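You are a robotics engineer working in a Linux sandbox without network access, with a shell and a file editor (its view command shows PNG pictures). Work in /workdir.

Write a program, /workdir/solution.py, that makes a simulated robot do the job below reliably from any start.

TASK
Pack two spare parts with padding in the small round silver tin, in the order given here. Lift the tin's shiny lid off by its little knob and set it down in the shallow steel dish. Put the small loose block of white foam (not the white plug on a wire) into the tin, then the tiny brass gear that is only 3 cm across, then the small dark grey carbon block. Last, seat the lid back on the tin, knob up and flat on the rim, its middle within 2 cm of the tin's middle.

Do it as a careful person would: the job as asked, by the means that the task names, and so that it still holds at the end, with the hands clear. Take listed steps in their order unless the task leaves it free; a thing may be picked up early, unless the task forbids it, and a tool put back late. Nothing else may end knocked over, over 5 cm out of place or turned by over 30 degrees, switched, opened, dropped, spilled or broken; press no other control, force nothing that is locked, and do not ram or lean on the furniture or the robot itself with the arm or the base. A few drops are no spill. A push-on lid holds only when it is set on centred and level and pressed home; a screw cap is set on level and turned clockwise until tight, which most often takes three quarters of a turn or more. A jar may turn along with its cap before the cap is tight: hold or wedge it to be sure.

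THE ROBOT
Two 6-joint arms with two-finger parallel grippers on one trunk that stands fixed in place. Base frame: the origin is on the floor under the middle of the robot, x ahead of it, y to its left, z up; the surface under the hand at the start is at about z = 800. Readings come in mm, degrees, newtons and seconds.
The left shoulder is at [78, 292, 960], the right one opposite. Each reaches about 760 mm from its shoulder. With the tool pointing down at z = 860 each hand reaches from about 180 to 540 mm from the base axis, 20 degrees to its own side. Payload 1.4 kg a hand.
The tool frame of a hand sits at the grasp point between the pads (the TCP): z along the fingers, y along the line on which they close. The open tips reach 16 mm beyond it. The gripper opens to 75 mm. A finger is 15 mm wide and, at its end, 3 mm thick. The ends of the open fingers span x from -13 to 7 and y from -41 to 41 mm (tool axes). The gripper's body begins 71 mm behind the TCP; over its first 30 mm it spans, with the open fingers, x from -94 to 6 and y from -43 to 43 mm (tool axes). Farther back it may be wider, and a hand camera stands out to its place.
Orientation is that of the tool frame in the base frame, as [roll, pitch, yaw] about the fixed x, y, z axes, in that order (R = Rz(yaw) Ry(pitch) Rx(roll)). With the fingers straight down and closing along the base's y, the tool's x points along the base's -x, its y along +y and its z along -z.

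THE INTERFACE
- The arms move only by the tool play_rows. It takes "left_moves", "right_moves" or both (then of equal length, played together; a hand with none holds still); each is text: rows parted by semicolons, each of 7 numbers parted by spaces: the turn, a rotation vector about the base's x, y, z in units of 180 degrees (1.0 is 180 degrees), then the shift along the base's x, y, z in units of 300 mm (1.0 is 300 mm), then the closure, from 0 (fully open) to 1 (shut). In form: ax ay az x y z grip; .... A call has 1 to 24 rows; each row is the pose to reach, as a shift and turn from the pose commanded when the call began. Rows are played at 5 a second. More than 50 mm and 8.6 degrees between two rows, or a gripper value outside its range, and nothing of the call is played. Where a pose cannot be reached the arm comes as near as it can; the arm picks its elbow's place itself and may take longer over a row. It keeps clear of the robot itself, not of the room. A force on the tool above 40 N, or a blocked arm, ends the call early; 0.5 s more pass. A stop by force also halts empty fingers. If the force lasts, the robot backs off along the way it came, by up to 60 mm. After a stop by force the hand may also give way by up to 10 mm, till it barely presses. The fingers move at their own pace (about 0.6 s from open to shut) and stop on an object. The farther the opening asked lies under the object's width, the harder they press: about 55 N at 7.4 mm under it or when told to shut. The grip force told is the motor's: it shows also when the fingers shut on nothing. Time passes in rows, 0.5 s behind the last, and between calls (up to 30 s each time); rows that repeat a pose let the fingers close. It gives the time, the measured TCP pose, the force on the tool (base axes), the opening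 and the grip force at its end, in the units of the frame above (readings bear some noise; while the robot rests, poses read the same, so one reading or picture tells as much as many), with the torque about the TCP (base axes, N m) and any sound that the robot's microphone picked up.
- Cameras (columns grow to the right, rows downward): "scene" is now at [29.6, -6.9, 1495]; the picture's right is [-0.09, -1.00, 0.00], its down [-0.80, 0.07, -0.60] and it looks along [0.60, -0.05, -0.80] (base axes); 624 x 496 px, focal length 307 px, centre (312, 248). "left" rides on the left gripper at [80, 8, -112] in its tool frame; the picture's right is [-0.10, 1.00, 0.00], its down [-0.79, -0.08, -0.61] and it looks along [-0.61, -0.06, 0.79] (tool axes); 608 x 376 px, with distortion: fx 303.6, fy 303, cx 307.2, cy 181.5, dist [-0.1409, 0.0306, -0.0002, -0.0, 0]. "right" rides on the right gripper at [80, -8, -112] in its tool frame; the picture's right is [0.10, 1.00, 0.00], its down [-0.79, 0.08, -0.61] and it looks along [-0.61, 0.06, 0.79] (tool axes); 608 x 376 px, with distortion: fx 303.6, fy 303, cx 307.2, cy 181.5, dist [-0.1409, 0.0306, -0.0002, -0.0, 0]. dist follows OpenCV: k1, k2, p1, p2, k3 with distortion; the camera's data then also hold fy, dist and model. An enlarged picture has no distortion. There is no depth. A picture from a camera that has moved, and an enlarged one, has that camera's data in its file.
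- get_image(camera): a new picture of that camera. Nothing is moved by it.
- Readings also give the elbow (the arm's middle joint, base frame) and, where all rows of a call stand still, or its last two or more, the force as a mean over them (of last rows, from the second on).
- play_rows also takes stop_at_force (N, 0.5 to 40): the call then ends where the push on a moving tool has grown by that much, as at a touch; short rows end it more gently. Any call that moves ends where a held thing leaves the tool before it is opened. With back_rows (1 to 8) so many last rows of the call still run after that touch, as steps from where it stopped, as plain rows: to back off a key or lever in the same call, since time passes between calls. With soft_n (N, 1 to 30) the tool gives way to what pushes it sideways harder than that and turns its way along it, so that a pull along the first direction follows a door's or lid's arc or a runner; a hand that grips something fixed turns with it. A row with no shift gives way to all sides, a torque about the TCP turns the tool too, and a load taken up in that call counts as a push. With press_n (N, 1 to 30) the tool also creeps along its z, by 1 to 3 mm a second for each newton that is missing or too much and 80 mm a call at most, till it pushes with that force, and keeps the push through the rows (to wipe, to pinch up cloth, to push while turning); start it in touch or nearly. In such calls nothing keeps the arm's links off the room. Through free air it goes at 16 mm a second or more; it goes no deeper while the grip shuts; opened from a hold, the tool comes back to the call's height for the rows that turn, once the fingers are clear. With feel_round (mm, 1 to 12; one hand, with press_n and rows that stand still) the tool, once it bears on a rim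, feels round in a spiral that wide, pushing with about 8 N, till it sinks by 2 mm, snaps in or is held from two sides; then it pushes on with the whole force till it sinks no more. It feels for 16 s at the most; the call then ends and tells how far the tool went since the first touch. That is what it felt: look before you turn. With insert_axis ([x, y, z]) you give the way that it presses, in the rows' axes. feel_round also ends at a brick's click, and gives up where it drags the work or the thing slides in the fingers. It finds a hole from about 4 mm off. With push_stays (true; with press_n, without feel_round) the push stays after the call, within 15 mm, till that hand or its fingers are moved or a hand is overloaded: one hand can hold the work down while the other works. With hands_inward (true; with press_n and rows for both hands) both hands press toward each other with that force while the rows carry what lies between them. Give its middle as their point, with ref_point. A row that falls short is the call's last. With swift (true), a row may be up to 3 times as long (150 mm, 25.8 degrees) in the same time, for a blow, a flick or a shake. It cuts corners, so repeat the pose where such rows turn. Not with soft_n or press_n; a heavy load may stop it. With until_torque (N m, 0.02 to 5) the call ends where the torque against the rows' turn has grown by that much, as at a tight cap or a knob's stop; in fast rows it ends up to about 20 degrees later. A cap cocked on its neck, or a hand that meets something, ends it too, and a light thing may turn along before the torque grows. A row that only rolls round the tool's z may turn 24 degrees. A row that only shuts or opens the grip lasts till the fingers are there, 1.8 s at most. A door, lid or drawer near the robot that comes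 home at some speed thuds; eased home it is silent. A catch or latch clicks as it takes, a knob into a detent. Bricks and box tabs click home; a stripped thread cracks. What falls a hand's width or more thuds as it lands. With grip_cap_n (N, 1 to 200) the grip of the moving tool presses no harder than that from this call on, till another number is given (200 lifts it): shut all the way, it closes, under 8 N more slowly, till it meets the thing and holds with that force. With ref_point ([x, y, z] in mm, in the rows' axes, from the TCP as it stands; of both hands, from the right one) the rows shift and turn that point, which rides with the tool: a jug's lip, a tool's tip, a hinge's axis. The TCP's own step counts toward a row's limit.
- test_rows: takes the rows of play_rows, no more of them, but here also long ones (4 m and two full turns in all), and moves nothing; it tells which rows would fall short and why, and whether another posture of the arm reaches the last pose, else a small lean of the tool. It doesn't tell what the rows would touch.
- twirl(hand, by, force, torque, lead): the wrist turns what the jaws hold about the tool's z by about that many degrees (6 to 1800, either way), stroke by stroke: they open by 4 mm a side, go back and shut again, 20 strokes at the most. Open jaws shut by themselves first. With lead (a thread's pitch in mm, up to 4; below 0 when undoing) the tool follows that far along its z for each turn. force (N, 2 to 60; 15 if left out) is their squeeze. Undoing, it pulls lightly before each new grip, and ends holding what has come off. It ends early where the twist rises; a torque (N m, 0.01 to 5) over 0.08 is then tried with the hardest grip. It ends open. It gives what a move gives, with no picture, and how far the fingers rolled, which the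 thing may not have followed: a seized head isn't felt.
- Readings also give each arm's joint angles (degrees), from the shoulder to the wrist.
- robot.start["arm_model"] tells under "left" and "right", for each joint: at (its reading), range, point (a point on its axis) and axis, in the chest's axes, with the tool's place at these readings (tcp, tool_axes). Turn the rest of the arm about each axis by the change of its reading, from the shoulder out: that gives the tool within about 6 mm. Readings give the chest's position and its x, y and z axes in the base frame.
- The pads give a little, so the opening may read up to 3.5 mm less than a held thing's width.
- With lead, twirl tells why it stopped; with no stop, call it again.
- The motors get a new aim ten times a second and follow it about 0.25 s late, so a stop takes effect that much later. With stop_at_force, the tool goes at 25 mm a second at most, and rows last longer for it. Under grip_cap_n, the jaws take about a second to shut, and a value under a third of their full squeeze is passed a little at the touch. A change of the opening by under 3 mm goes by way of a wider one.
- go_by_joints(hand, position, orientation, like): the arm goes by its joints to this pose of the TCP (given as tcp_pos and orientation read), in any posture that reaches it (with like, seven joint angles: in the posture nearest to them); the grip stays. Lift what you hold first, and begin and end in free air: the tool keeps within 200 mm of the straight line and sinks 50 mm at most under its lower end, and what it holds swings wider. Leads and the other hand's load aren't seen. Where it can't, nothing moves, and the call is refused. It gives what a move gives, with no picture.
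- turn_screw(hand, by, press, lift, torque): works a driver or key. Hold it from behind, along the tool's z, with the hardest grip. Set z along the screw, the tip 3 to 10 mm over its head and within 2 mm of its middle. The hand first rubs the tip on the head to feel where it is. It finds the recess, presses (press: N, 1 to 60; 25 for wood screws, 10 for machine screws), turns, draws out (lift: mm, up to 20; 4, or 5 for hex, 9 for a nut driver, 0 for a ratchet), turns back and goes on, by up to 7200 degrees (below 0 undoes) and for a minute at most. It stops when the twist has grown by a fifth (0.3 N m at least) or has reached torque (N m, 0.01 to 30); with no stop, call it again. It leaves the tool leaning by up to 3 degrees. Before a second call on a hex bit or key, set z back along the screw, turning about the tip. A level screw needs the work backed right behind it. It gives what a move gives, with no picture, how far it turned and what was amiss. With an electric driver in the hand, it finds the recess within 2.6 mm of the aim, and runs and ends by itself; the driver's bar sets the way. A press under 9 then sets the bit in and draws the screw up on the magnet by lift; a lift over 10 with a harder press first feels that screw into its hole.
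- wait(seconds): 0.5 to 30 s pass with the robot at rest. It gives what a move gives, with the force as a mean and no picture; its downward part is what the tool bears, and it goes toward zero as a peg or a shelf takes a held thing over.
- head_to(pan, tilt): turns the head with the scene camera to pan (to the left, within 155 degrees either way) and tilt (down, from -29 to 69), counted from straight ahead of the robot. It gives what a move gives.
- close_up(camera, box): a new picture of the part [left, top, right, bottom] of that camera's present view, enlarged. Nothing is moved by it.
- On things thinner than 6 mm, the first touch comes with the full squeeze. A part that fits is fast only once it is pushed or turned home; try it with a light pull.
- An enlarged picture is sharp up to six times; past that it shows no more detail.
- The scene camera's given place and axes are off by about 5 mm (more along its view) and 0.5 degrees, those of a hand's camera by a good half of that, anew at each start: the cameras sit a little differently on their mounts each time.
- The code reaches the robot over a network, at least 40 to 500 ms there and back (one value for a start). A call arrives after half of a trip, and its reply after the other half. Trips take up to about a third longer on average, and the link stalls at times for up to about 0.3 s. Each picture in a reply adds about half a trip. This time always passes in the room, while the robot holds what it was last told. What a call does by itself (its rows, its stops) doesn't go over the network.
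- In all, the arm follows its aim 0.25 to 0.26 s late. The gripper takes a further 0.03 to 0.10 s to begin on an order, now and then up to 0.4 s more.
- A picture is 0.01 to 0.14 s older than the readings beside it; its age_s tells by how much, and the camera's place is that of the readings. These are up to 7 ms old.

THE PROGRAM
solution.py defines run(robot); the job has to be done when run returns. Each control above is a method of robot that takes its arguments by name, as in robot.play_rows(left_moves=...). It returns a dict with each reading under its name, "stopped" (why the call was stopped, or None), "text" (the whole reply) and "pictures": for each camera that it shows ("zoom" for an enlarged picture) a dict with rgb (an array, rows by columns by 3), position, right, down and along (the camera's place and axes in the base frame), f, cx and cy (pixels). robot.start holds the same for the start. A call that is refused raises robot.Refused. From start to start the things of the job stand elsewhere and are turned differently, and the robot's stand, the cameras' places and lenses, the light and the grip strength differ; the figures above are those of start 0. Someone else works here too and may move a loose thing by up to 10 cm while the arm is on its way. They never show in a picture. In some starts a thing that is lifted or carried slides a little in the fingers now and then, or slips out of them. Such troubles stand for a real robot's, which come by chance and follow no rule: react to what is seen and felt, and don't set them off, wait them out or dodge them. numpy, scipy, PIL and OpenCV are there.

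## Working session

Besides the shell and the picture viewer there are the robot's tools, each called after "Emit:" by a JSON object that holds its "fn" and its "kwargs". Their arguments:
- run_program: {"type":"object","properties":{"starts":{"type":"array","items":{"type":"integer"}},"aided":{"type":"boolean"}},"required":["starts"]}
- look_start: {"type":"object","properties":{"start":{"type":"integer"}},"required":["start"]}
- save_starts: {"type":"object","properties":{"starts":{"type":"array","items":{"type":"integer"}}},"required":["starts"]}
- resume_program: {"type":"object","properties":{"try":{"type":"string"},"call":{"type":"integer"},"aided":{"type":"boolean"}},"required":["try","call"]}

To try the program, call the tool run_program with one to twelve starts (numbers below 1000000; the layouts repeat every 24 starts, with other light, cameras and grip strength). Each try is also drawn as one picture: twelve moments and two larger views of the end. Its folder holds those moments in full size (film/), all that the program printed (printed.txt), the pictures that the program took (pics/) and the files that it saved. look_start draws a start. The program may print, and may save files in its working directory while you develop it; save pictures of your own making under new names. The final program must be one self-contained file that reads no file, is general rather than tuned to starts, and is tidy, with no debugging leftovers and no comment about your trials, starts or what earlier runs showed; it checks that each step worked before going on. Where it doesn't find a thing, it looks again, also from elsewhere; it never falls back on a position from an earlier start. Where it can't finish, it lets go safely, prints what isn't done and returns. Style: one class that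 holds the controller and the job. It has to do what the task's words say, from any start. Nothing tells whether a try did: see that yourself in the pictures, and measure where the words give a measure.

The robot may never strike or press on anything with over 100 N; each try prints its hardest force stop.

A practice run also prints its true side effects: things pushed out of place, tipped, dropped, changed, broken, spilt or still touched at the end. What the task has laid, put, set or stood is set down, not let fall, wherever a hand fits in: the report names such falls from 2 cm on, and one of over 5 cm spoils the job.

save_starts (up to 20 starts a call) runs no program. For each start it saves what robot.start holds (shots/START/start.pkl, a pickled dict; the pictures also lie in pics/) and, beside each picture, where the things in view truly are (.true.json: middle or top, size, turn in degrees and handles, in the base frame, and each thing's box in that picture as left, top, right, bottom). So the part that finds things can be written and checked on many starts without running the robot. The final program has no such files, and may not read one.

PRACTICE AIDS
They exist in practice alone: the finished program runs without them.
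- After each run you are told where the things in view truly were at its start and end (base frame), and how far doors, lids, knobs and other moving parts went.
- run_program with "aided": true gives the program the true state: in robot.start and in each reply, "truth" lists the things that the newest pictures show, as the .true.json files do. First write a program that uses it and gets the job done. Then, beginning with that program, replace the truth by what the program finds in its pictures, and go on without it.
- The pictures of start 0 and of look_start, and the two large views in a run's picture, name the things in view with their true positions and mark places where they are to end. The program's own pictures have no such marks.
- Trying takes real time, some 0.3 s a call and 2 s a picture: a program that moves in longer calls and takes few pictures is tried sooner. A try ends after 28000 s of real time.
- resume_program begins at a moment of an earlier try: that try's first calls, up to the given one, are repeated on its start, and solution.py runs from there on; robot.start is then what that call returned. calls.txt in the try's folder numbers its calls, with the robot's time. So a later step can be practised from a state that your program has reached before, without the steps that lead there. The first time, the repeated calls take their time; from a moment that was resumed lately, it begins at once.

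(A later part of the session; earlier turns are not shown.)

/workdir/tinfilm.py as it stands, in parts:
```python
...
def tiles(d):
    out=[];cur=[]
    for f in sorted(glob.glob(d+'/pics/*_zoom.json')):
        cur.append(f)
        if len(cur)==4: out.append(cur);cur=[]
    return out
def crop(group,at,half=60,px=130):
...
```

Emit:
{"fn": "run_program", "kwargs": {"starts": [175,176,177,178,179,180,181,182,183,184,185,186]}}

```text
start 175: the program ran to its end; ended at 415 s after 176 calls; force stops 0; side effects: none; picture: runs/036_start175/film.png
truly, at the start (base frame, mm): plug middle [410.0, -50.0, 853.0], turned -180.0 degrees; steel parts dish middle [550.0, -80.0, 821.0], turned 180.0 degrees; foam piece middle [375.0, -189.0, 809.0]; dross tin middle [410.0, -50.0, 820.0], turned -180.0 degrees; brass pinion middle [408.0, 68.0, 806.0], turned 43.0 degrees; carbon brush middle [520.0, 45.0, 804.0], turned 33.0 degrees; output shaft middle [396.0, -262.0, 850.0], turned to -0.0 degrees (shut -2.0, open 2.0); worm gearbox middle [417.0, -319.0, 859.0], turned -164.0 degrees; output shaft middle [569.0, -196.0, 850.0], turned to -0.0 degrees (shut -2.0, open 2.0); output shaft middle [519.0, -326.0, 850.0], turned to -0.0 degrees (shut -2.0, open 2.0); worm gearbox middle [575.0, -257.0, 859.0], turned -178.0 degrees; worm gearbox middle [541.0, -383.0, 859.0], turned -162.0 degrees; white connector middle [626.0, -182.0, 808.0], turned -108.0 degrees
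truly, at the end (base frame, mm): plug middle [409.0, -50.0, 853.0], turned -178.0 degrees; steel parts dish middle [550.0, -80.0, 821.0], turned 180.0 degrees; foam piece middle [399.0, -62.0, 813.0]; dross tin middle [410.0, -50.0, 820.0], turned -179.0 degrees; carbon brush middle [413.0, -47.0, 823.0], turned 38.0 degrees; worm gearbox middle [417.0, -319.0, 859.0], turned -164.0 degrees; output shaft middle [396.0, -262.0, 850.0], turned to -0.0 degrees (shut -2.0, open 2.0); worm gearbox middle [413.0, -503.0, 859.0], turned -80.0 degrees; output shaft middle [414.0, -507.0, 850.0], turned to 0.0 degrees (shut -2.0, open 2.0); output shaft middle [332.0, -561.0, 850.0], turned to -0.0 degrees (shut -2.0, open 2.0); output shaft middle [519.0, -326.0, 850.0], turned to -0.0 degrees (shut -2.0, open 2.0); worm gearbox middle [541.0, -383.0, 859.0], turned -162.0 degrees; worm gearbox middle [321.0, -621.0, 859.0], turned 166.0 degrees; worm gearbox middle [575.0, -257.0, 859.0], turned -178.0 degrees; output shaft middle [569.0, -196.0, 850.0], turned to -0.0 degrees (shut -2.0, open 2.0); gear motor middle [445.0, -626.0, 922.0], turned -172.0 degrees
truly, parts that move: output shaft turns from -2 (shut) to 2 (open) degrees: -0 at the start, -0 to -0 on the way, -0 at the end; output shaft turns from -2 (shut) to 2 (open) degrees: -0 at the start, -0 to -0 on the way, -0 at the end; output shaft turns from -2 (shut) to 2 (open) degrees: -0 at the start, -0 to -0 on the way, -0 at the end; output shaft turns from -2 (shut) to 2 (open) degrees: 0 at the start, 0 to 0 on the way, 0 at the end; output shaft turns from -2 (shut) to 2 (open) degrees: -0 at the start, -0 to -0 on the way, -0 at the end; output shaft turns from -2 (shut) to 2 (open) degrees: -0 at the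 start, -0 to -0 on the way, -0 at the end
The foam, the gear and the carbon block are in the tin, and the lid is on.

start 176: the program ran to its end; ended at 317 s after 178 calls; force stops 0; side effects: none; picture: runs/036_start176/film.png
truly, at the start (base frame, mm): plug middle [360.0, -50.0, 853.0], turned 180.0 degrees; steel parts dish middle [500.0, -80.0, 821.0], turned 180.0 degrees; foam piece middle [325.0, -189.0, 809.0]; dross tin middle [360.0, -50.0, 820.0], turned 180.0 degrees; brass pinion middle [333.0, 82.0, 806.0], turned 86.0 degrees; carbon brush middle [440.0, 43.0, 804.0], turned 5.0 degrees; output shaft middle [346.0, -262.0, 850.0], turned to -0.0 degrees (shut -2.0, open 2.0); worm gearbox middle [366.0, -319.0, 859.0], turned -164.0 degrees; output shaft middle [519.0, -196.0, 850.0], turned to -0.0 degrees (shut -2.0, open 2.0); worm gearbox middle [525.0, -257.0, 859.0], turned -178.0 degrees; worm gearbox middle [491.0, -383.0, 859.0], turned -162.0 degrees; shaft sleeve middle [594.0, 297.0, 820.0], turned -71.0 degrees; white connector middle [576.0, -182.0, 808.0], turned -108.0 degrees; shaft sleeve middle [595.0, 362.0, 820.0], turned -93.0 degrees; worm gearbox middle [363.0, -504.0, 859.0], turned -80.0 degrees; output shaft middle [364.0, -507.0, 850.0], turned to 0.0 degrees (shut -2.0, open 2.0)
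truly, at the end (base frame, mm): plug middle [361.0, -51.0, 853.0], turned -179.0 degrees; steel parts dish middle [500.0, -80.0, 821.0], turned 180.0 degrees; foam piece middle [353.0, -63.0, 813.0]; dross tin middle [361.0, -50.0, 820.0], turned -179.0 degrees; brass pinion middle [370.0, -45.0, 810.0], turned 71.0 degrees; carbon brush middle [364.0, -55.0, 824.0], turned -69.0 degrees; worm gearbox middle [366.0, -319.0, 859.0], turned -164.0 degrees; output shaft middle [346.0, -262.0, 850.0], turned to -0.0 degrees (shut -2.0, open 2.0); worm gearbox middle [363.0, -504.0, 859.0], turned -80.0 degrees; output shaft middle [468.0, -326.0, 850.0], turned to -0.0 degrees (shut -2.0, open 2.0); output shaft middle [364.0, -507.0, 850.0], turned to 0.0 degrees (shut -2.0, open 2.0); worm gearbox middle [491.0, -383.0, 859.0], turned -162.0 degrees; output shaft middle [282.0, -561.0, 850.0], turned to -0.0 degrees (shut -2.0, open 2.0); worm gearbox middle [525.0, -257.0, 859.0], turned -178.0 degrees; output shaft middle [519.0, -196.0, 850.0], turned to -0.0 degrees (shut -2.0, open 2.0); worm gearbox middle [271.0, -621.0, 859.0], turned 166.0 degrees
truly, parts that move: output shaft turns from -2 (shut) to 2 (open) degrees: -0 at the start, -0 to -0 on the way, -0 at the end; output shaft turns from -2 (shut) to 2 (open) degrees: -0 at the start, -0 to -0 on the way, -0 at the end; output shaft turns from -2 (shut) to 2 (open) degrees: 0 at the start, 0 to 0 on the way, 0 at the end; output shaft turns from -2 (shut) to 2 (open) degrees: -0 at the start, -0 to -0 on the way, -0 at the end; output shaft turns from -2 (shut) to 2 (open) degrees: -0 at the start, -0 to -0 on the way, -0 at the end; output shaft turns from -2 (shut) to 2 (open) degrees: -0 at the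 start, -0 to -0 on the way, -0 at the end
The foam, the gear and the carbon block are in the tin, and the lid is on.

start 177: the program ran to its end; ended at 387 s after 173 calls; force stops 0; side effects: none; picture: runs/036_start177/film.png
truly, at the start (base frame, mm): plug middle [410.0, 0.0, 853.0], turned 180.0 degrees; steel parts dish middle [550.0, -30.0, 821.0], turned 180.0 degrees; foam piece middle [375.0, -139.0, 809.0]; dross tin middle [410.0, 0.0, 820.0], turned 180.0 degrees; brass pinion middle [410.0, 67.0, 806.0], turned 92.0 degrees; carbon brush middle [471.0, 228.0, 804.0], turned 51.0 degrees; output shaft middle [396.0, -212.0, 850.0], turned to -0.0 degrees (shut -2.0, open 2.0); worm gearbox middle [416.0, -269.0, 859.0], turned -164.0 degrees; output shaft middle [569.0, -146.0, 850.0], turned to -0.0 degrees (shut -2.0, open 2.0); output shaft middle [518.0, -276.0, 850.0], turned to -0.0 degrees (shut -2.0, open 2.0); worm gearbox middle [575.0, -207.0, 859.0], turned -178.0 degrees; worm gearbox middle [541.0, -333.0, 859.0], turned -162.0 degrees; worm gearbox middle [413.0, -454.0, 859.0], turned -80.0 degrees; white connector middle [626.0, -132.0, 808.0], turned -108.0 degrees; output shaft middle [414.0, -457.0, 850.0], turned to 0.0 degrees (shut -2.0, open 2.0)
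truly, at the end (base frame, mm): plug middle [411.0, 1.0, 853.0], turned -178.0 degrees; steel parts dish middle [550.0, -30.0, 821.0], turned 180.0 degrees; foam piece middle [426.0, 12.0, 813.0]; dross tin middle [412.0, 1.0, 820.0], turned 178.0 degrees; brass pinion middle [406.0, -4.0, 810.0], turned 71.0 degrees; carbon brush middle [409.0, 1.0, 823.0], turned 51.0 degrees; worm gearbox middle [416.0, -269.0, 859.0], turned -164.0 degrees; worm gearbox middle [413.0, -454.0, 859.0], turned -80.0 degrees; output shaft middle [414.0, -457.0, 850.0], turned to 0.0 degrees (shut -2.0, open 2.0); output shaft middle [396.0, -212.0, 850.0], turned to -0.0 degrees (shut -2.0, open 2.0); output shaft middle [332.0, -511.0, 850.0], turned to -0.0 degrees (shut -2.0, open 2.0); worm gearbox middle [321.0, -571.0, 859.0], turned 166.0 degrees; output shaft middle [518.0, -276.0, 850.0], turned to -0.0 degrees (shut -2.0, open 2.0); worm gearbox middle [541.0, -333.0, 859.0], turned -162.0 degrees; gear motor middle [444.0, -577.0, 922.0], turned -172.0 degrees; worm gearbox middle [575.0, -207.0, 859.0], turned -178.0 degrees
truly, parts that move: output shaft turns from -2 (shut) to 2 (open) degrees: -0 at the start, -0 to -0 on the way, -0 at the end; output shaft turns from -2 (shut) to 2 (open) degrees: -0 at the start, -0 to -0 on the way, -0 at the end; output shaft turns from -2 (shut) to 2 (open) degrees: -0 at the start, -0 to -0 on the way, -0 at the end; output shaft turns from -2 (shut) to 2 (open) degrees: 0 at the start, 0 to 0 on the way, 0 at the end; output shaft turns from -2 (shut) to 2 (open) degrees: -0 at the start, -0 to -0 on the way, -0 at the end; output shaft turns from -2 (shut) to 2 (open) degrees: -0 at the start, -0 to -0 on the way, -0 at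 the end; output shaft turns from -2 (shut) to 2 (open) degrees: -0 at the start, -0 to -0 on the way, -0 at the end
The foam, the gear and the carbon block are in the tin, and the lid is on.

start 178: the program ran to its end; ended at 357 s after 180 calls; force stops 0; side effects: none; picture: runs/036_start178/film.png
truly, at the start (base frame, mm): plug middle [410.0, -50.0, 853.0], turned 180.0 degrees; steel parts dish middle [537.0, -52.0, 821.0], turned -92.0 degrees; foam piece middle [375.0, -189.0, 809.0]; dross tin middle [410.0, -50.0, 820.0], turned 180.0 degrees; brass pinion middle [311.0, 87.0, 806.0], turned -11.0 degrees; carbon brush middle [440.0, 170.0, 804.0], turned 28.0 degrees; output shaft middle [396.0, -262.0, 850.0], turned to -0.0 degrees (shut -2.0, open 2.0); worm gearbox middle [416.0, -319.0, 859.0], turned -164.0 degrees; output shaft middle [569.0, -196.0, 850.0], turned to -0.0 degrees (shut -2.0, open 2.0); output shaft middle [518.0, -326.0, 850.0], turned to -0.0 degrees (shut -2.0, open 2.0); worm gearbox middle [575.0, -257.0, 859.0], turned -178.0 degrees; worm gearbox middle [541.0, -383.0, 859.0], turned -162.0 degrees; white connector middle [626.0, -182.0, 808.0], turned -108.0 degrees
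truly, at the end (base frame, mm): plug middle [408.0, -50.0, 853.0], turned -180.0 degrees; steel parts dish middle [537.0, -52.0, 821.0], turned -92.0 degrees; foam piece middle [396.0, -60.0, 813.0]; dross tin middle [410.0, -50.0, 820.0], turned 180.0 degrees; brass pinion middle [417.0, -45.0, 810.0], turned 25.0 degrees; carbon brush middle [414.0, -55.0, 820.0], turned -78.0 degrees; worm gearbox middle [416.0, -319.0, 859.0], turned -164.0 degrees; output shaft middle [396.0, -262.0, 850.0], turned to -0.0 degrees (shut -2.0, open 2.0); worm gearbox middle [413.0, -504.0, 859.0], turned -80.0 degrees; output shaft middle [414.0, -507.0, 850.0], turned to 0.0 degrees (shut -2.0, open 2.0); output shaft middle [332.0, -561.0, 850.0], turned to -0.0 degrees (shut -2.0, open 2.0); output shaft middle [518.0, -326.0, 850.0], turned to -0.0 degrees (shut -2.0, open 2.0); worm gearbox middle [541.0, -383.0, 859.0], turned -162.0 degrees; worm gearbox middle [321.0, -621.0, 859.0], turned 166.0 degrees; worm gearbox middle [575.0, -257.0, 859.0], turned -178.0 degrees; output shaft middle [569.0, -196.0, 850.0], turned to -0.0 degrees (shut -2.0, open 2.0)
truly, parts that move: output shaft turns from -2 (shut) to 2 (open) degrees: -0 at the start, -0 to -0 on the way, -0 at the end; output shaft turns from -2 (shut) to 2 (open) degrees: -0 at the start, -0 to -0 on the way, -0 at the end; output shaft turns from -2 (shut) to 2 (open) degrees: -0 at the start, -0 to -0 on the way, -0 at the end; output shaft turns from -2 (shut) to 2 (open) degrees: 0 at the start, 0 to 0 on the way, 0 at the end; output shaft turns from -2 (shut) to 2 (open) degrees: -0 at the start, -0 to -0 on the way, -0 at the end; output shaft turns from -2 (shut) to 2 (open) degrees: -0 at the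 start, -0 to -0 on the way, -0 at the end
The foam, the gear and the carbon block are in the tin, and the lid is on.

start 179: the program ran to its end; ended at 366 s after 178 calls; force stops 0; side effects: none; picture: runs/036_start179/film.png
truly, at the start (base frame, mm): plug middle [410.0, -50.0, 853.0], turned 180.0 degrees; steel parts dish middle [550.0, -80.0, 821.0], turned 180.0 degrees; foam piece middle [375.0, -189.0, 809.0]; dross tin middle [410.0, -50.0, 820.0], turned 180.0 degrees; brass pinion middle [344.0, -61.0, 806.0], turned 33.0 degrees; carbon brush middle [505.0, 49.0, 804.0], turned -174.0 degrees; output shaft middle [396.0, -262.0, 850.0], turned to -0.0 degrees (shut -2.0, open 2.0); worm gearbox middle [416.0, -319.0, 859.0], turned -164.0 degrees; output shaft middle [569.0, -196.0, 850.0], turned to -0.0 degrees (shut -2.0, open 2.0); output shaft middle [518.0, -326.0, 850.0], turned to -0.0 degrees (shut -2.0, open 2.0); worm gearbox middle [575.0, -257.0, 859.0], turned -178.0 degrees; worm gearbox middle [541.0, -383.0, 859.0], turned -162.0 degrees; shaft sleeve middle [644.0, 297.0, 820.0], turned -71.0 degrees; worm gearbox middle [413.0, -504.0, 859.0], turned -80.0 degrees; white connector middle [626.0, -182.0, 808.0], turned -108.0 degrees; shaft sleeve middle [645.0, 362.0, 820.0], turned -93.0 degrees
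truly, at the end (base frame, mm): plug middle [409.0, -52.0, 853.0], turned -180.0 degrees; steel parts dish middle [550.0, -80.0, 821.0], turned 180.0 degrees; foam piece middle [395.0, -54.0, 813.0]; dross tin middle [410.0, -50.0, 820.0], turned 179.0 degrees; brass pinion middle [419.0, -46.0, 810.0], turned 74.0 degrees; carbon brush middle [409.0, -53.0, 824.0], turned -143.0 degrees; worm gearbox middle [416.0, -319.0, 859.0], turned -164.0 degrees; output shaft middle [396.0, -262.0, 850.0], turned to -0.0 degrees (shut -2.0, open 2.0); worm gearbox middle [413.0, -504.0, 859.0], turned -80.0 degrees; output shaft middle [414.0, -507.0, 850.0], turned to 0.0 degrees (shut -2.0, open 2.0); output shaft middle [332.0, -561.0, 850.0], turned to -0.0 degrees (shut -2.0, open 2.0); output shaft middle [518.0, -326.0, 850.0], turned to -0.0 degrees (shut -2.0, open 2.0); worm gearbox middle [541.0, -383.0, 859.0], turned -162.0 degrees; worm gearbox middle [321.0, -621.0, 859.0], turned 166.0 degrees; worm gearbox middle [575.0, -257.0, 859.0], turned -178.0 degrees; output shaft middle [569.0, -196.0, 850.0], turned to -0.0 degrees (shut -2.0, open 2.0)
truly, parts that move: output shaft turns from -2 (shut) to 2 (open) degrees: -0 at the start, -0 to -0 on the way, -0 at the end; output shaft turns from -2 (shut) to 2 (open) degrees: -0 at the start, -0 to -0 on the way, -0 at the end; output shaft turns from -2 (shut) to 2 (open) degrees: -0 at the start, -0 to -0 on the way, -0 at the end; output shaft turns from -2 (shut) to 2 (open) degrees: 0 at the start, 0 to 0 on the way, 0 at the end; output shaft turns from -2 (shut) to 2 (open) degrees: -0 at the start, -0 to -0 on the way, -0 at the end; output shaft turns from -2 (shut) to 2 (open) degrees: -0 at the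 start, -0 to -0 on the way, -0 at the end
The foam, the gear and the carbon block are in the tin, and the lid is on.

start 180: the program ran to its end; ended at 387 s after 190 calls; force stops 0; side effects: none; picture: runs/036_start180/film.png
truly, at the start (base frame, mm): plug middle [410.0, -50.0, 853.0], turned -180.0 degrees; steel parts dish middle [550.0, -80.0, 821.0], turned 180.0 degrees; foam piece middle [375.0, -189.0, 809.0]; dross tin middle [410.0, -50.0, 820.0], turned -180.0 degrees; brass pinion middle [475.0, 145.0, 806.0], turned -22.0 degrees; carbon brush middle [393.0, 142.0, 804.0], turned 109.0 degrees; output shaft middle [396.0, -262.0, 850.0], turned to -0.0 degrees (shut -2.0, open 2.0); worm gearbox middle [417.0, -319.0, 859.0], turned -164.0 degrees; output shaft middle [569.0, -196.0, 850.0], turned to -0.0 degrees (shut -2.0, open 2.0); output shaft middle [519.0, -326.0, 850.0], turned to -0.0 degrees (shut -2.0, open 2.0); shaft sleeve middle [643.0, 297.0, 820.0], turned -71.0 degrees; shaft sleeve middle [645.0, 362.0, 820.0], turned -93.0 degrees; worm gearbox middle [575.0, -257.0, 859.0], turned -178.0 degrees; worm wheel middle [630.0, 510.0, 814.0], turned -180.0 degrees; worm gearbox middle [541.0, -383.0, 859.0], turned -162.0 degrees; shaft sleeve middle [701.0, 300.0, 820.0], turned -67.0 degrees
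truly, at the end (base frame, mm): plug middle [407.0, -49.0, 853.0], turned 180.0 degrees; steel parts dish middle [550.0, -80.0, 821.0], turned 180.0 degrees; foam piece middle [396.0, -59.0, 813.0]; dross tin middle [410.0, -49.0, 820.0], turned -180.0 degrees; brass pinion middle [416.0, -44.0, 810.0], turned -120.0 degrees; carbon brush middle [413.0, -44.0, 822.0], turned 77.0 degrees; worm gearbox middle [417.0, -319.0, 859.0], turned -164.0 degrees; output shaft middle [396.0, -262.0, 850.0], turned to -0.0 degrees (shut -2.0, open 2.0); worm gearbox middle [413.0, -503.0, 859.0], turned -80.0 degrees; output shaft middle [414.0, -507.0, 850.0], turned to 0.0 degrees (shut -2.0, open 2.0); output shaft middle [332.0, -561.0, 850.0], turned to -0.0 degrees (shut -2.0, open 2.0); output shaft middle [519.0, -326.0, 850.0], turned to -0.0 degrees (shut -2.0, open 2.0); worm gearbox middle [541.0, -383.0, 859.0], turned -162.0 degrees; worm gearbox middle [321.0, -621.0, 859.0], turned 166.0 degrees; worm gearbox middle [575.0, -257.0, 859.0], turned -178.0 degrees; output shaft middle [569.0, -196.0, 850.0], turned to -0.0 degrees (shut -2.0, open 2.0)
truly, parts that move: output shaft turns from -2 (shut) to 2 (open) degrees: -0 at the start, -0 to -0 on the way, -0 at the end; output shaft turns from -2 (shut) to 2 (open) degrees: -0 at the start, -0 to -0 on the way, -0 at the end; output shaft turns from -2 (shut) to 2 (open) degrees: -0 at the start, -0 to -0 on the way, -0 at the end; output shaft turns from -2 (shut) to 2 (open) degrees: 0 at the start, 0 to 0 on the way, 0 at the end; output shaft turns from -2 (shut) to 2 (open) degrees: -0 at the start, -0 to -0 on the way, -0 at the end; output shaft turns from -2 (shut) to 2 (open) degrees: -0 at the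 start, -0 to -0 on the way, -0 at the end; output shaft turns from -2 (shut) to 2 (open) degrees: -0 at the start, -0 to -0 on the way, -0 at the end
Setback: the brass gear is no longer where it was seen.
The foam, the gear and the carbon block are in the tin, and the lid is on.

start 181: the program ran to its end; ended at 360 s after 195 calls; force stops 0; side effects: none; picture: runs/036_start181/film.png
truly, at the start (base frame, mm): plug middle [360.0, 50.0, 853.0], turned -180.0 degrees; steel parts dish middle [500.0, 20.0, 821.0], turned 180.0 degrees; foam piece middle [325.0, -89.0, 809.0]; dross tin middle [360.0, 50.0, 820.0], turned -180.0 degrees; brass pinion middle [287.0, 225.0, 806.0], turned -135.0 degrees; carbon brush middle [447.0, 266.0, 804.0], turned -87.0 degrees; output shaft middle [364.0, -407.0, 850.0], turned to 0.0 degrees (shut -2.0, open 2.0); worm gearbox middle [363.0, -403.0, 859.0], turned -80.0 degrees; gear motor middle [395.0, -526.0, 922.0], turned -172.0 degrees; worm gearbox middle [491.0, -283.0, 859.0], turned -162.0 degrees; gear motor middle [512.0, -594.0, 922.0], turned -175.0 degrees; output shaft middle [282.0, -461.0, 850.0], turned to -0.0 degrees (shut -2.0, open 2.0); worm gearbox middle [271.0, -521.0, 859.0], turned 166.0 degrees; output shaft middle [469.0, -226.0, 850.0], turned to -0.0 degrees (shut -2.0, open 2.0); worm gearbox middle [636.0, -264.0, 859.0], turned -156.0 degrees; worm gearbox middle [367.0, -219.0, 859.0], turned -164.0 degrees
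truly, at the end (base frame, mm): plug middle [357.0, 52.0, 853.0], turned 179.0 degrees; steel parts dish middle [500.0, 20.0, 821.0], turned 180.0 degrees; foam piece middle [351.0, 36.0, 813.0]; dross tin middle [359.0, 50.0, 820.0], turned 179.0 degrees; brass pinion middle [361.0, 56.0, 810.0], turned -61.0 degrees; carbon brush middle [360.0, 53.0, 823.0], turned -144.0 degrees; worm gearbox middle [363.0, -403.0, 859.0], turned -80.0 degrees; output shaft middle [364.0, -407.0, 850.0], turned to 0.0 degrees (shut -2.0, open 2.0); output shaft middle [282.0, -461.0, 850.0], turned to -0.0 degrees (shut -2.0, open 2.0); worm gearbox middle [367.0, -219.0, 859.0], turned -164.0 degrees; worm gearbox middle [271.0, -521.0, 859.0], turned 166.0 degrees; output shaft middle [346.0, -162.0, 850.0], turned to -0.0 degrees (shut -2.0, open 2.0); gear motor middle [395.0, -526.0, 922.0], turned -172.0 degrees; worm gearbox middle [491.0, -283.0, 859.0], turned -162.0 degrees; output shaft middle [469.0, -226.0, 850.0], turned to -0.0 degrees (shut -2.0, open 2.0); worm gearbox middle [525.0, -157.0, 859.0], turned -178.0 degrees
truly, parts that move: output shaft turns from -2 (shut) to 2 (open) degrees: 0 at the start, 0 to 0 on the way, 0 at the end; output shaft turns from -2 (shut) to 2 (open) degrees: -0 at the start, -0 to -0 on the way, -0 at the end; output shaft turns from -2 (shut) to 2 (open) degrees: -0 at the start, -0 to -0 on the way, -0 at the end; output shaft turns from -2 (shut) to 2 (open) degrees: -0 at the start, -0 to -0 on the way, -0 at the end; output shaft turns from -2 (shut) to 2 (open) degrees: -0 at the start, -0 to -0 on the way, -0 at the end; output shaft turns from -2 (shut) to 2 (open) degrees: -0 at the start, -0 to -0 on the way, -0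 at the end; output shaft turns from -2 (shut) to 2 (open) degrees: -0 at the start, -0 to -0 on the way, -0 at the end
Setback: the brass gear slipped out of the fingers.
The foam, the gear and the carbon block are in the tin, and the lid is on.

start 182: the program ran to its end; ended at 453 s after 193 calls; force stops 0; side effects: none; picture: runs/036_start182/film.png
truly, at the start (base frame, mm): plug middle [410.0, 0.0, 853.0], turned -180.0 degrees; steel parts dish middle [544.0, 6.0, 821.0], turned 7.0 degrees; foam piece middle [375.0, -139.0, 809.0]; dross tin middle [410.0, 0.0, 820.0], turned -180.0 degrees; brass pinion middle [352.0, 131.0, 806.0], turned 87.0 degrees; carbon brush middle [553.0, 194.0, 804.0], turned -130.0 degrees; worm gearbox middle [417.0, -269.0, 859.0], turned -164.0 degrees; output shaft middle [396.0, -212.0, 850.0], turned to -0.0 degrees (shut -2.0, open 2.0); worm gearbox middle [413.0, -453.0, 859.0], turned -80.0 degrees; output shaft middle [414.0, -457.0, 850.0], turned to 0.0 degrees (shut -2.0, open 2.0); output shaft middle [332.0, -511.0, 850.0], turned to -0.0 degrees (shut -2.0, open 2.0); output shaft middle [519.0, -276.0, 850.0], turned to -0.0 degrees (shut -2.0, open 2.0); worm gearbox middle [541.0, -333.0, 859.0], turned -162.0 degrees; worm gearbox middle [321.0, -571.0, 859.0], turned 166.0 degrees; worm gearbox middle [575.0, -207.0, 859.0], turned -178.0 degrees; output shaft middle [569.0, -146.0, 850.0], turned to -0.0 degrees (shut -2.0, open 2.0)
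truly, at the end (base frame, mm): plug middle [408.0, 2.0, 853.0], turned 180.0 degrees; steel parts dish middle [544.0, 6.0, 821.0], turned 7.0 degrees; foam piece middle [398.0, -13.0, 813.0]; dross tin middle [410.0, 0.0, 820.0], turned 180.0 degrees; brass pinion middle [416.0, 0.0, 810.0], turned 65.0 degrees; carbon brush middle [417.0, 6.0, 820.0], turned -148.0 degrees; worm gearbox middle [417.0, -269.0, 859.0], turned -164.0 degrees; worm gearbox middle [413.0, -453.0, 859.0], turned -80.0 degrees; output shaft middle [332.0, -511.0, 850.0], turned to -0.0 degrees (shut -2.0, open 2.0); output shaft middle [414.0, -457.0, 850.0], turned to 0.0 degrees (shut -2.0, open 2.0); output shaft middle [396.0, -212.0, 850.0], turned to -0.0 degrees (shut -2.0, open 2.0); worm gearbox middle [321.0, -571.0, 859.0], turned 166.0 degrees; output shaft middle [519.0, -276.0, 850.0], turned to -0.0 degrees (shut -2.0, open 2.0); worm gearbox middle [541.0, -333.0, 859.0], turned -162.0 degrees; gear motor middle [445.0, -576.0, 922.0], turned -172.0 degrees; worm gearbox middle [575.0, -207.0, 859.0], turned -178.0 degrees
truly, parts that move: output shaft turns from -2 (shut) to 2 (open) degrees: -0 at the start, -0 to -0 on the way, -0 at the end; output shaft turns from -2 (shut) to 2 (open) degrees: 0 at the start, 0 to 0 on the way, 0 at the end; output shaft turns from -2 (shut) to 2 (open) degrees: -0 at the start, -0 to -0 on the way, -0 at the end; output shaft turns from -2 (shut) to 2 (open) degrees: -0 at the start, -0 to -0 on the way, -0 at the end; output shaft turns from -2 (shut) to 2 (open) degrees: -0 at the start, -0 to -0 on the way, -0 at the end; output shaft turns from -2 (shut) to 2 (open) degrees: -0 at the start, -0 to -0 on the way, -0 at the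 end; output shaft turns from -2 (shut) to 2 (open) degrees: -0 at the start, -0 to -0 on the way, -0 at the end; output shaft turns from -2 (shut) to 2 (open) degrees: -0 at the start, -0 to -0 on the way, -0 at the end
Setback: the brass gear is no longer where it was seen.
The foam, the gear and the carbon block are in the tin, and the lid is on.

start 183: the program ran to its end; ended at 352 s after 181 calls; force stops 0; side effects: none; picture: runs/036_start183/film.png
truly, at the start (base frame, mm): plug middle [410.0, -50.0, 853.0], turned -180.0 degrees; steel parts dish middle [552.0, -13.0, 821.0], turned 94.0 degrees; foam piece middle [375.0, -189.0, 809.0]; dross tin middle [410.0, -50.0, 820.0], turned -180.0 degrees; brass pinion middle [327.0, 161.0, 806.0], turned 167.0 degrees; carbon brush middle [492.0, 174.0, 804.0], turned 164.0 degrees; output shaft middle [396.0, -262.0, 850.0], turned to -0.0 degrees (shut -2.0, open 2.0); worm gearbox middle [417.0, -319.0, 859.0], turned -164.0 degrees; output shaft middle [569.0, -196.0, 850.0], turned to -0.0 degrees (shut -2.0, open 2.0); output shaft middle [519.0, -326.0, 850.0], turned to -0.0 degrees (shut -2.0, open 2.0); worm gearbox middle [575.0, -257.0, 859.0], turned -178.0 degrees; worm gearbox middle [541.0, -383.0, 859.0], turned -162.0 degrees; white connector middle [626.0, -182.0, 808.0], turned -108.0 degrees
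truly, at the end (base frame, mm): plug middle [408.0, -51.0, 853.0], turned -179.0 degrees; steel parts dish middle [552.0, -13.0, 821.0], turned 94.0 degrees; foam piece middle [398.0, -61.0, 813.0]; dross tin middle [410.0, -50.0, 820.0], turned 180.0 degrees; brass pinion middle [416.0, -44.0, 810.0], turned 143.0 degrees; carbon brush middle [410.0, -53.0, 824.0], turned -152.0 degrees; worm gearbox middle [417.0, -319.0, 859.0], turned -164.0 degrees; output shaft middle [396.0, -262.0, 850.0], turned to -0.0 degrees (shut -2.0, open 2.0); worm gearbox middle [413.0, -503.0, 859.0], turned -80.0 degrees; output shaft middle [414.0, -507.0, 850.0], turned to 0.0 degrees (shut -2.0, open 2.0); output shaft middle [332.0, -561.0, 850.0], turned to -0.0 degrees (shut -2.0, open 2.0); output shaft middle [519.0, -326.0, 850.0], turned to -0.0 degrees (shut -2.0, open 2.0); worm gearbox middle [541.0, -383.0, 859.0], turned -162.0 degrees; worm gearbox middle [321.0, -621.0, 859.0], turned 166.0 degrees; worm gearbox middle [575.0, -257.0, 859.0], turned -178.0 degrees; output shaft middle [569.0, -196.0, 850.0], turned to -0.0 degrees (shut -2.0, open 2.0)
truly, parts that move: output shaft turns from -2 (shut) to 2 (open) degrees: -0 at the start, -0 to -0 on the way, -0 at the end; output shaft turns from -2 (shut) to 2 (open) degrees: -0 at the start, -0 to -0 on the way, -0 at the end; output shaft turns from -2 (shut) to 2 (open) degrees: -0 at the start, -0 to -0 on the way, -0 at the end; output shaft turns from -2 (shut) to 2 (open) degrees: 0 at the start, 0 to 0 on the way, 0 at the end; output shaft turns from -2 (shut) to 2 (open) degrees: -0 at the start, -0 to -0 on the way, -0 at the end; output shaft turns from -2 (shut) to 2 (open) degrees: -0 at the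 start, -0 to -0 on the way, -0 at the end; output shaft turns from -2 (shut) to 2 (open) degrees: -0 at the start, -0 to -0 on the way, -0 at the end
The foam, the gear and the carbon block are in the tin, and the lid is on.

start 184: the program ran to its end; ended at 407 s after 187 calls; force stops 0; side effects: none; picture: runs/036_start184/film.png
truly, at the start (base frame, mm): plug middle [460.0, -50.0, 853.0], turned 180.0 degrees; steel parts dish middle [600.0, -80.0, 821.0], turned 180.0 degrees; foam piece middle [425.0, -189.0, 809.0]; dross tin middle [460.0, -50.0, 820.0], turned 180.0 degrees; brass pinion middle [514.0, 175.0, 806.0], turned -153.0 degrees; carbon brush middle [572.0, 109.0, 804.0], turned 177.0 degrees; output shaft middle [446.0, -262.0, 850.0], turned to -0.0 degrees (shut -2.0, open 2.0); worm gearbox middle [466.0, -319.0, 859.0], turned -164.0 degrees; output shaft middle [619.0, -196.0, 850.0], turned to -0.0 degrees (shut -2.0, open 2.0); output shaft middle [568.0, -326.0, 850.0], turned to -0.0 degrees (shut -2.0, open 2.0); worm gearbox middle [625.0, -257.0, 859.0], turned -178.0 degrees
truly, at the end (base frame, mm): plug middle [461.0, -48.0, 853.0], turned -180.0 degrees; steel parts dish middle [600.0, -80.0, 821.0], turned 180.0 degrees; foam piece middle [465.0, -65.0, 813.0]; dross tin middle [459.0, -49.0, 820.0], turned 179.0 degrees; brass pinion middle [455.0, -44.0, 810.0], turned 173.0 degrees; carbon brush middle [455.0, -47.0, 823.0], turned 143.0 degrees; output shaft middle [446.0, -262.0, 850.0], turned to -0.0 degrees (shut -2.0, open 2.0); worm gearbox middle [466.0, -319.0, 859.0], turned -164.0 degrees; output shaft middle [382.0, -561.0, 850.0], turned to -0.0 degrees (shut -2.0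, open 2.0); worm gearbox middle [463.0, -504.0, 859.0], turned -80.0 degrees; output shaft middle [464.0, -507.0, 850.0], turned to 0.0 degrees (shut -2.0, open 2.0); worm gearbox middle [371.0, -621.0, 859.0], turned 166.0 degrees; worm gearbox middle [591.0, -383.0, 859.0], turned -162.0 degrees; worm gearbox middle [625.0, -257.0, 859.0], turned -178.0 degrees; gear motor middle [494.0, -627.0, 922.0], turned -172.0 degrees; output shaft middle [619.0, -196.0, 850.0], turned to -0.0 degrees (shut -2.0, open 2.0)
truly, parts that move: output shaft turns from -2 (shut) to 2 (open) degrees: -0 at the start, -0 to -0 on the way, -0 at the end; output shaft turns from -2 (shut) to 2 (open) degrees: -0 at the start, -0 to -0 on the way, -0 at the end; output shaft turns from -2 (shut) to 2 (open) degrees: -0 at the start, -0 to -0 on the way, -0 at the end; output shaft turns from -2 (shut) to 2 (open) degrees: 0 at the start, 0 to 0 on the way, 0 at the end; output shaft turns from -2 (shut) to 2 (open) degrees: -0 at the start, -0 to -0 on the way, -0 at the end; output shaft turns from -2 (shut) to 2 (open) degrees: -0 at the start, -0 to -0 on the way, -0 at the end; output shaft turns from -2 (shut) to 2 (open) degrees: -0 at the start, -0 to -0 on the way, -0 at the end
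Setback: the brass gear is no longer where it was seen.
The foam, the gear and the carbon block are in the tin, and the lid is on.

start 185: the program ran to its end; ended at 406 s after 176 calls; force stops 0; side effects: none; picture: runs/036_start185/film.png
truly, at the start (base frame, mm): plug middle [460.0, 0.0, 853.0], turned -180.0 degrees; steel parts dish middle [600.0, -30.0, 821.0], turned 180.0 degrees; foam piece middle [425.0, -139.0, 809.0]; dross tin middle [460.0, 0.0, 820.0], turned -180.0 degrees; brass pinion middle [442.0, 128.0, 806.0], turned 130.0 degrees; carbon brush middle [391.0, 49.0, 804.0], turned -96.0 degrees; worm gearbox middle [467.0, -269.0, 859.0], turned -164.0 degrees; output shaft middle [446.0, -212.0, 850.0], turned to -0.0 degrees (shut -2.0, open 2.0); worm gearbox middle [463.0, -453.0, 859.0], turned -80.0 degrees; output shaft middle [464.0, -457.0, 850.0], turned to 0.0 degrees (shut -2.0, open 2.0); output shaft middle [382.0, -511.0, 850.0], turned to -0.0 degrees (shut -2.0, open 2.0); worm gearbox middle [371.0, -571.0, 859.0], turned 166.0 degrees; worm gearbox middle [591.0, -333.0, 859.0], turned -162.0 degrees; shaft sleeve middle [693.0, 347.0, 820.0], turned -71.0 degrees; worm gearbox middle [625.0, -207.0, 859.0], turned -178.0 degrees; output shaft middle [619.0, -146.0, 850.0], turned to -0.0 degrees (shut -2.0, open 2.0)
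truly, at the end (base frame, mm): plug middle [458.0, -1.0, 853.0], turned -165.0 degrees; steel parts dish middle [600.0, -30.0, 821.0], turned 180.0 degrees; foam piece middle [450.0, -12.0, 815.0]; dross tin middle [460.0, 0.0, 820.0], turned 180.0 degrees; worm gearbox middle [467.0, -269.0, 859.0], turned -164.0 degrees; output shaft middle [446.0, -212.0, 850.0], turned to -0.0 degrees (shut -2.0, open 2.0); output shaft middle [382.0, -511.0, 850.0], turned to -0.0 degrees (shut -2.0, open 2.0); worm gearbox middle [463.0, -453.0, 859.0], turned -80.0 degrees; output shaft middle [464.0, -457.0, 850.0], turned to 0.0 degrees (shut -2.0, open 2.0); worm gearbox middle [371.0, -571.0, 859.0], turned 166.0 degrees; output shaft middle [569.0, -276.0, 850.0], turned to -0.0 degrees (shut -2.0, open 2.0); worm gearbox middle [591.0, -333.0, 859.0], turned -162.0 degrees; gear motor middle [495.0, -576.0, 922.0], turned -172.0 degrees; worm gearbox middle [625.0, -207.0, 859.0], turned -178.0 degrees; output shaft middle [619.0, -146.0, 850.0], turned to -0.0 degrees (shut -2.0, open 2.0)
truly, parts that move: output shaft turns from -2 (shut) to 2 (open) degrees: -0 at the start, -0 to -0 on the way, -0 at the end; output shaft turns from -2 (shut) to 2 (open) degrees: 0 at the start, 0 to 0 on the way, 0 at the end; output shaft turns from -2 (shut) to 2 (open) degrees: -0 at the start, -0 to -0 on the way, -0 at the end; output shaft turns from -2 (shut) to 2 (open) degrees: -0 at the start, -0 to -0 on the way, -0 at the end; output shaft turns from -2 (shut) to 2 (open) degrees: -0 at the start, -0 to -0 on the way, -0 at the end; output shaft turns from -2 (shut) to 2 (open) degrees: -0 at the start, -0 to -0 on the way, -0 at the end; output shaft turns from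 -2 (shut) to 2 (open) degrees: -0 at the start, -0 to -0 on the way, -0 at the end
The foam, the gear and the carbon block are in the tin, and the lid is on.

start 186: the program ran to its end; ended at 385 s after 171 calls; force stops 0; side effects: none; picture: runs/036_start186/film.png
truly, at the start (base frame, mm): plug middle [460.0, -50.0, 853.0], turned 180.0 degrees; steel parts dish middle [582.0, -27.0, 821.0], turned -1.0 degrees; foam piece middle [425.0, -189.0, 809.0]; dross tin middle [460.0, -50.0, 820.0], turned 180.0 degrees; brass pinion middle [471.0, 159.0, 806.0], turned -117.0 degrees; carbon brush middle [526.0, 200.0, 804.0], turned 42.0 degrees; output shaft middle [446.0, -262.0, 850.0], turned to -0.0 degrees (shut -2.0, open 2.0); worm gearbox middle [466.0, -319.0, 859.0], turned -164.0 degrees; output shaft middle [568.0, -326.0, 850.0], turned to -0.0 degrees (shut -2.0, open 2.0); output shaft middle [619.0, -196.0, 850.0], turned to -0.0 degrees (shut -2.0, open 2.0); worm gearbox middle [625.0, -257.0, 859.0], turned -178.0 degrees; worm gearbox middle [591.0, -383.0, 859.0], turned -162.0 degrees; worm gearbox middle [463.0, -504.0, 859.0], turned -80.0 degrees; output shaft middle [464.0, -507.0, 850.0], turned to 0.0 degrees (shut -2.0, open 2.0); white connector middle [676.0, -182.0, 808.0], turned -108.0 degrees; output shaft middle [382.0, -561.0, 850.0], turned to -0.0 degrees (shut -2.0, open 2.0)
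truly, at the end (base frame, mm): plug middle [457.0, -51.0, 853.0], turned 177.0 degrees; steel parts dish middle [582.0, -27.0, 821.0], turned -1.0 degrees; foam piece middle [468.0, -63.0, 813.0]; dross tin middle [458.0, -49.0, 820.0], turned -177.0 degrees; brass pinion middle [453.0, -44.0, 810.0], turned -152.0 degrees; carbon brush middle [459.0, -50.0, 824.0], turned -44.0 degrees; output shaft middle [446.0, -262.0, 850.0], turned to -0.0 degrees (shut -2.0, open 2.0); worm gearbox middle [466.0, -319.0, 859.0], turned -164.0 degrees; worm gearbox middle [463.0, -504.0, 859.0], turned -80.0 degrees; output shaft middle [382.0, -561.0, 850.0], turned to -0.0 degrees (shut -2.0, open 2.0); output shaft middle [464.0, -507.0, 850.0], turned to 0.0 degrees (shut -2.0, open 2.0); worm gearbox middle [371.0, -621.0, 859.0], turned 166.0 degrees; worm gearbox middle [591.0, -383.0, 859.0], turned -162.0 degrees; worm gearbox middle [625.0, -257.0, 859.0], turned -178.0 degrees; output shaft middle [619.0, -196.0, 850.0], turned to -0.0 degrees (shut -2.0, open 2.0); gear motor middle [494.0, -627.0, 922.0], turned -172.0 degrees
truly, parts that move: output shaft turns from -2 (shut) to 2 (open) degrees: -0 at the start, -0 to -0 on the way, -0 at the end; output shaft turns from -2 (shut) to 2 (open) degrees: -0 at the start, -0 to -0 on the way, -0 at the end; output shaft turns from -2 (shut) to 2 (open) degrees: -0 at the start, -0 to -0 on the way, -0 at the end; output shaft turns from -2 (shut) to 2 (open) degrees: 0 at the start, 0 to 0 on the way, 0 at the end; output shaft turns from -2 (shut) to 2 (open) degrees: -0 at the start, -0 to -0 on the way, -0 at the end; output shaft turns from -2 (shut) to 2 (open) degrees: -0 at the start, -0 to -0 on the way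, -0 at the end; output shaft turns from -2 (shut) to 2 (open) degrees: -0 at the start, -0 to -0 on the way, -0 at the end
The foam, the gear and the carbon block are in the tin, and the lid is on.
```

```bash
cd /workdir && python3 tinfilm.py 036_start175,410,-50 036_start185,460,0 036_start180,410,-50 036_start181,360,50 036_start182,410,0 036_start184,460,-50 && cp v/a.png v/tin_a.png && python3 - <<'EOF'
from tinfilm import *
rows=[]
for n,(x,y) in {180:(475,145),181:(287,225),182:(352,131),184:(514,175)}.items():
    G=tiles(f'runs/036_start{n}')[2:]
    r=[crop(g,(x,y,806),half=130,px=180) for g in G][:6]
    cv2.putText(r[0],str(n),(3,16),0,.6,(0,255,255),2); rows.append(r)
cv2.imwrite('v/gear_a.png',np.vstack([np.hstack(r) for r in rows]))
EOF
```

```text
(no output)
```

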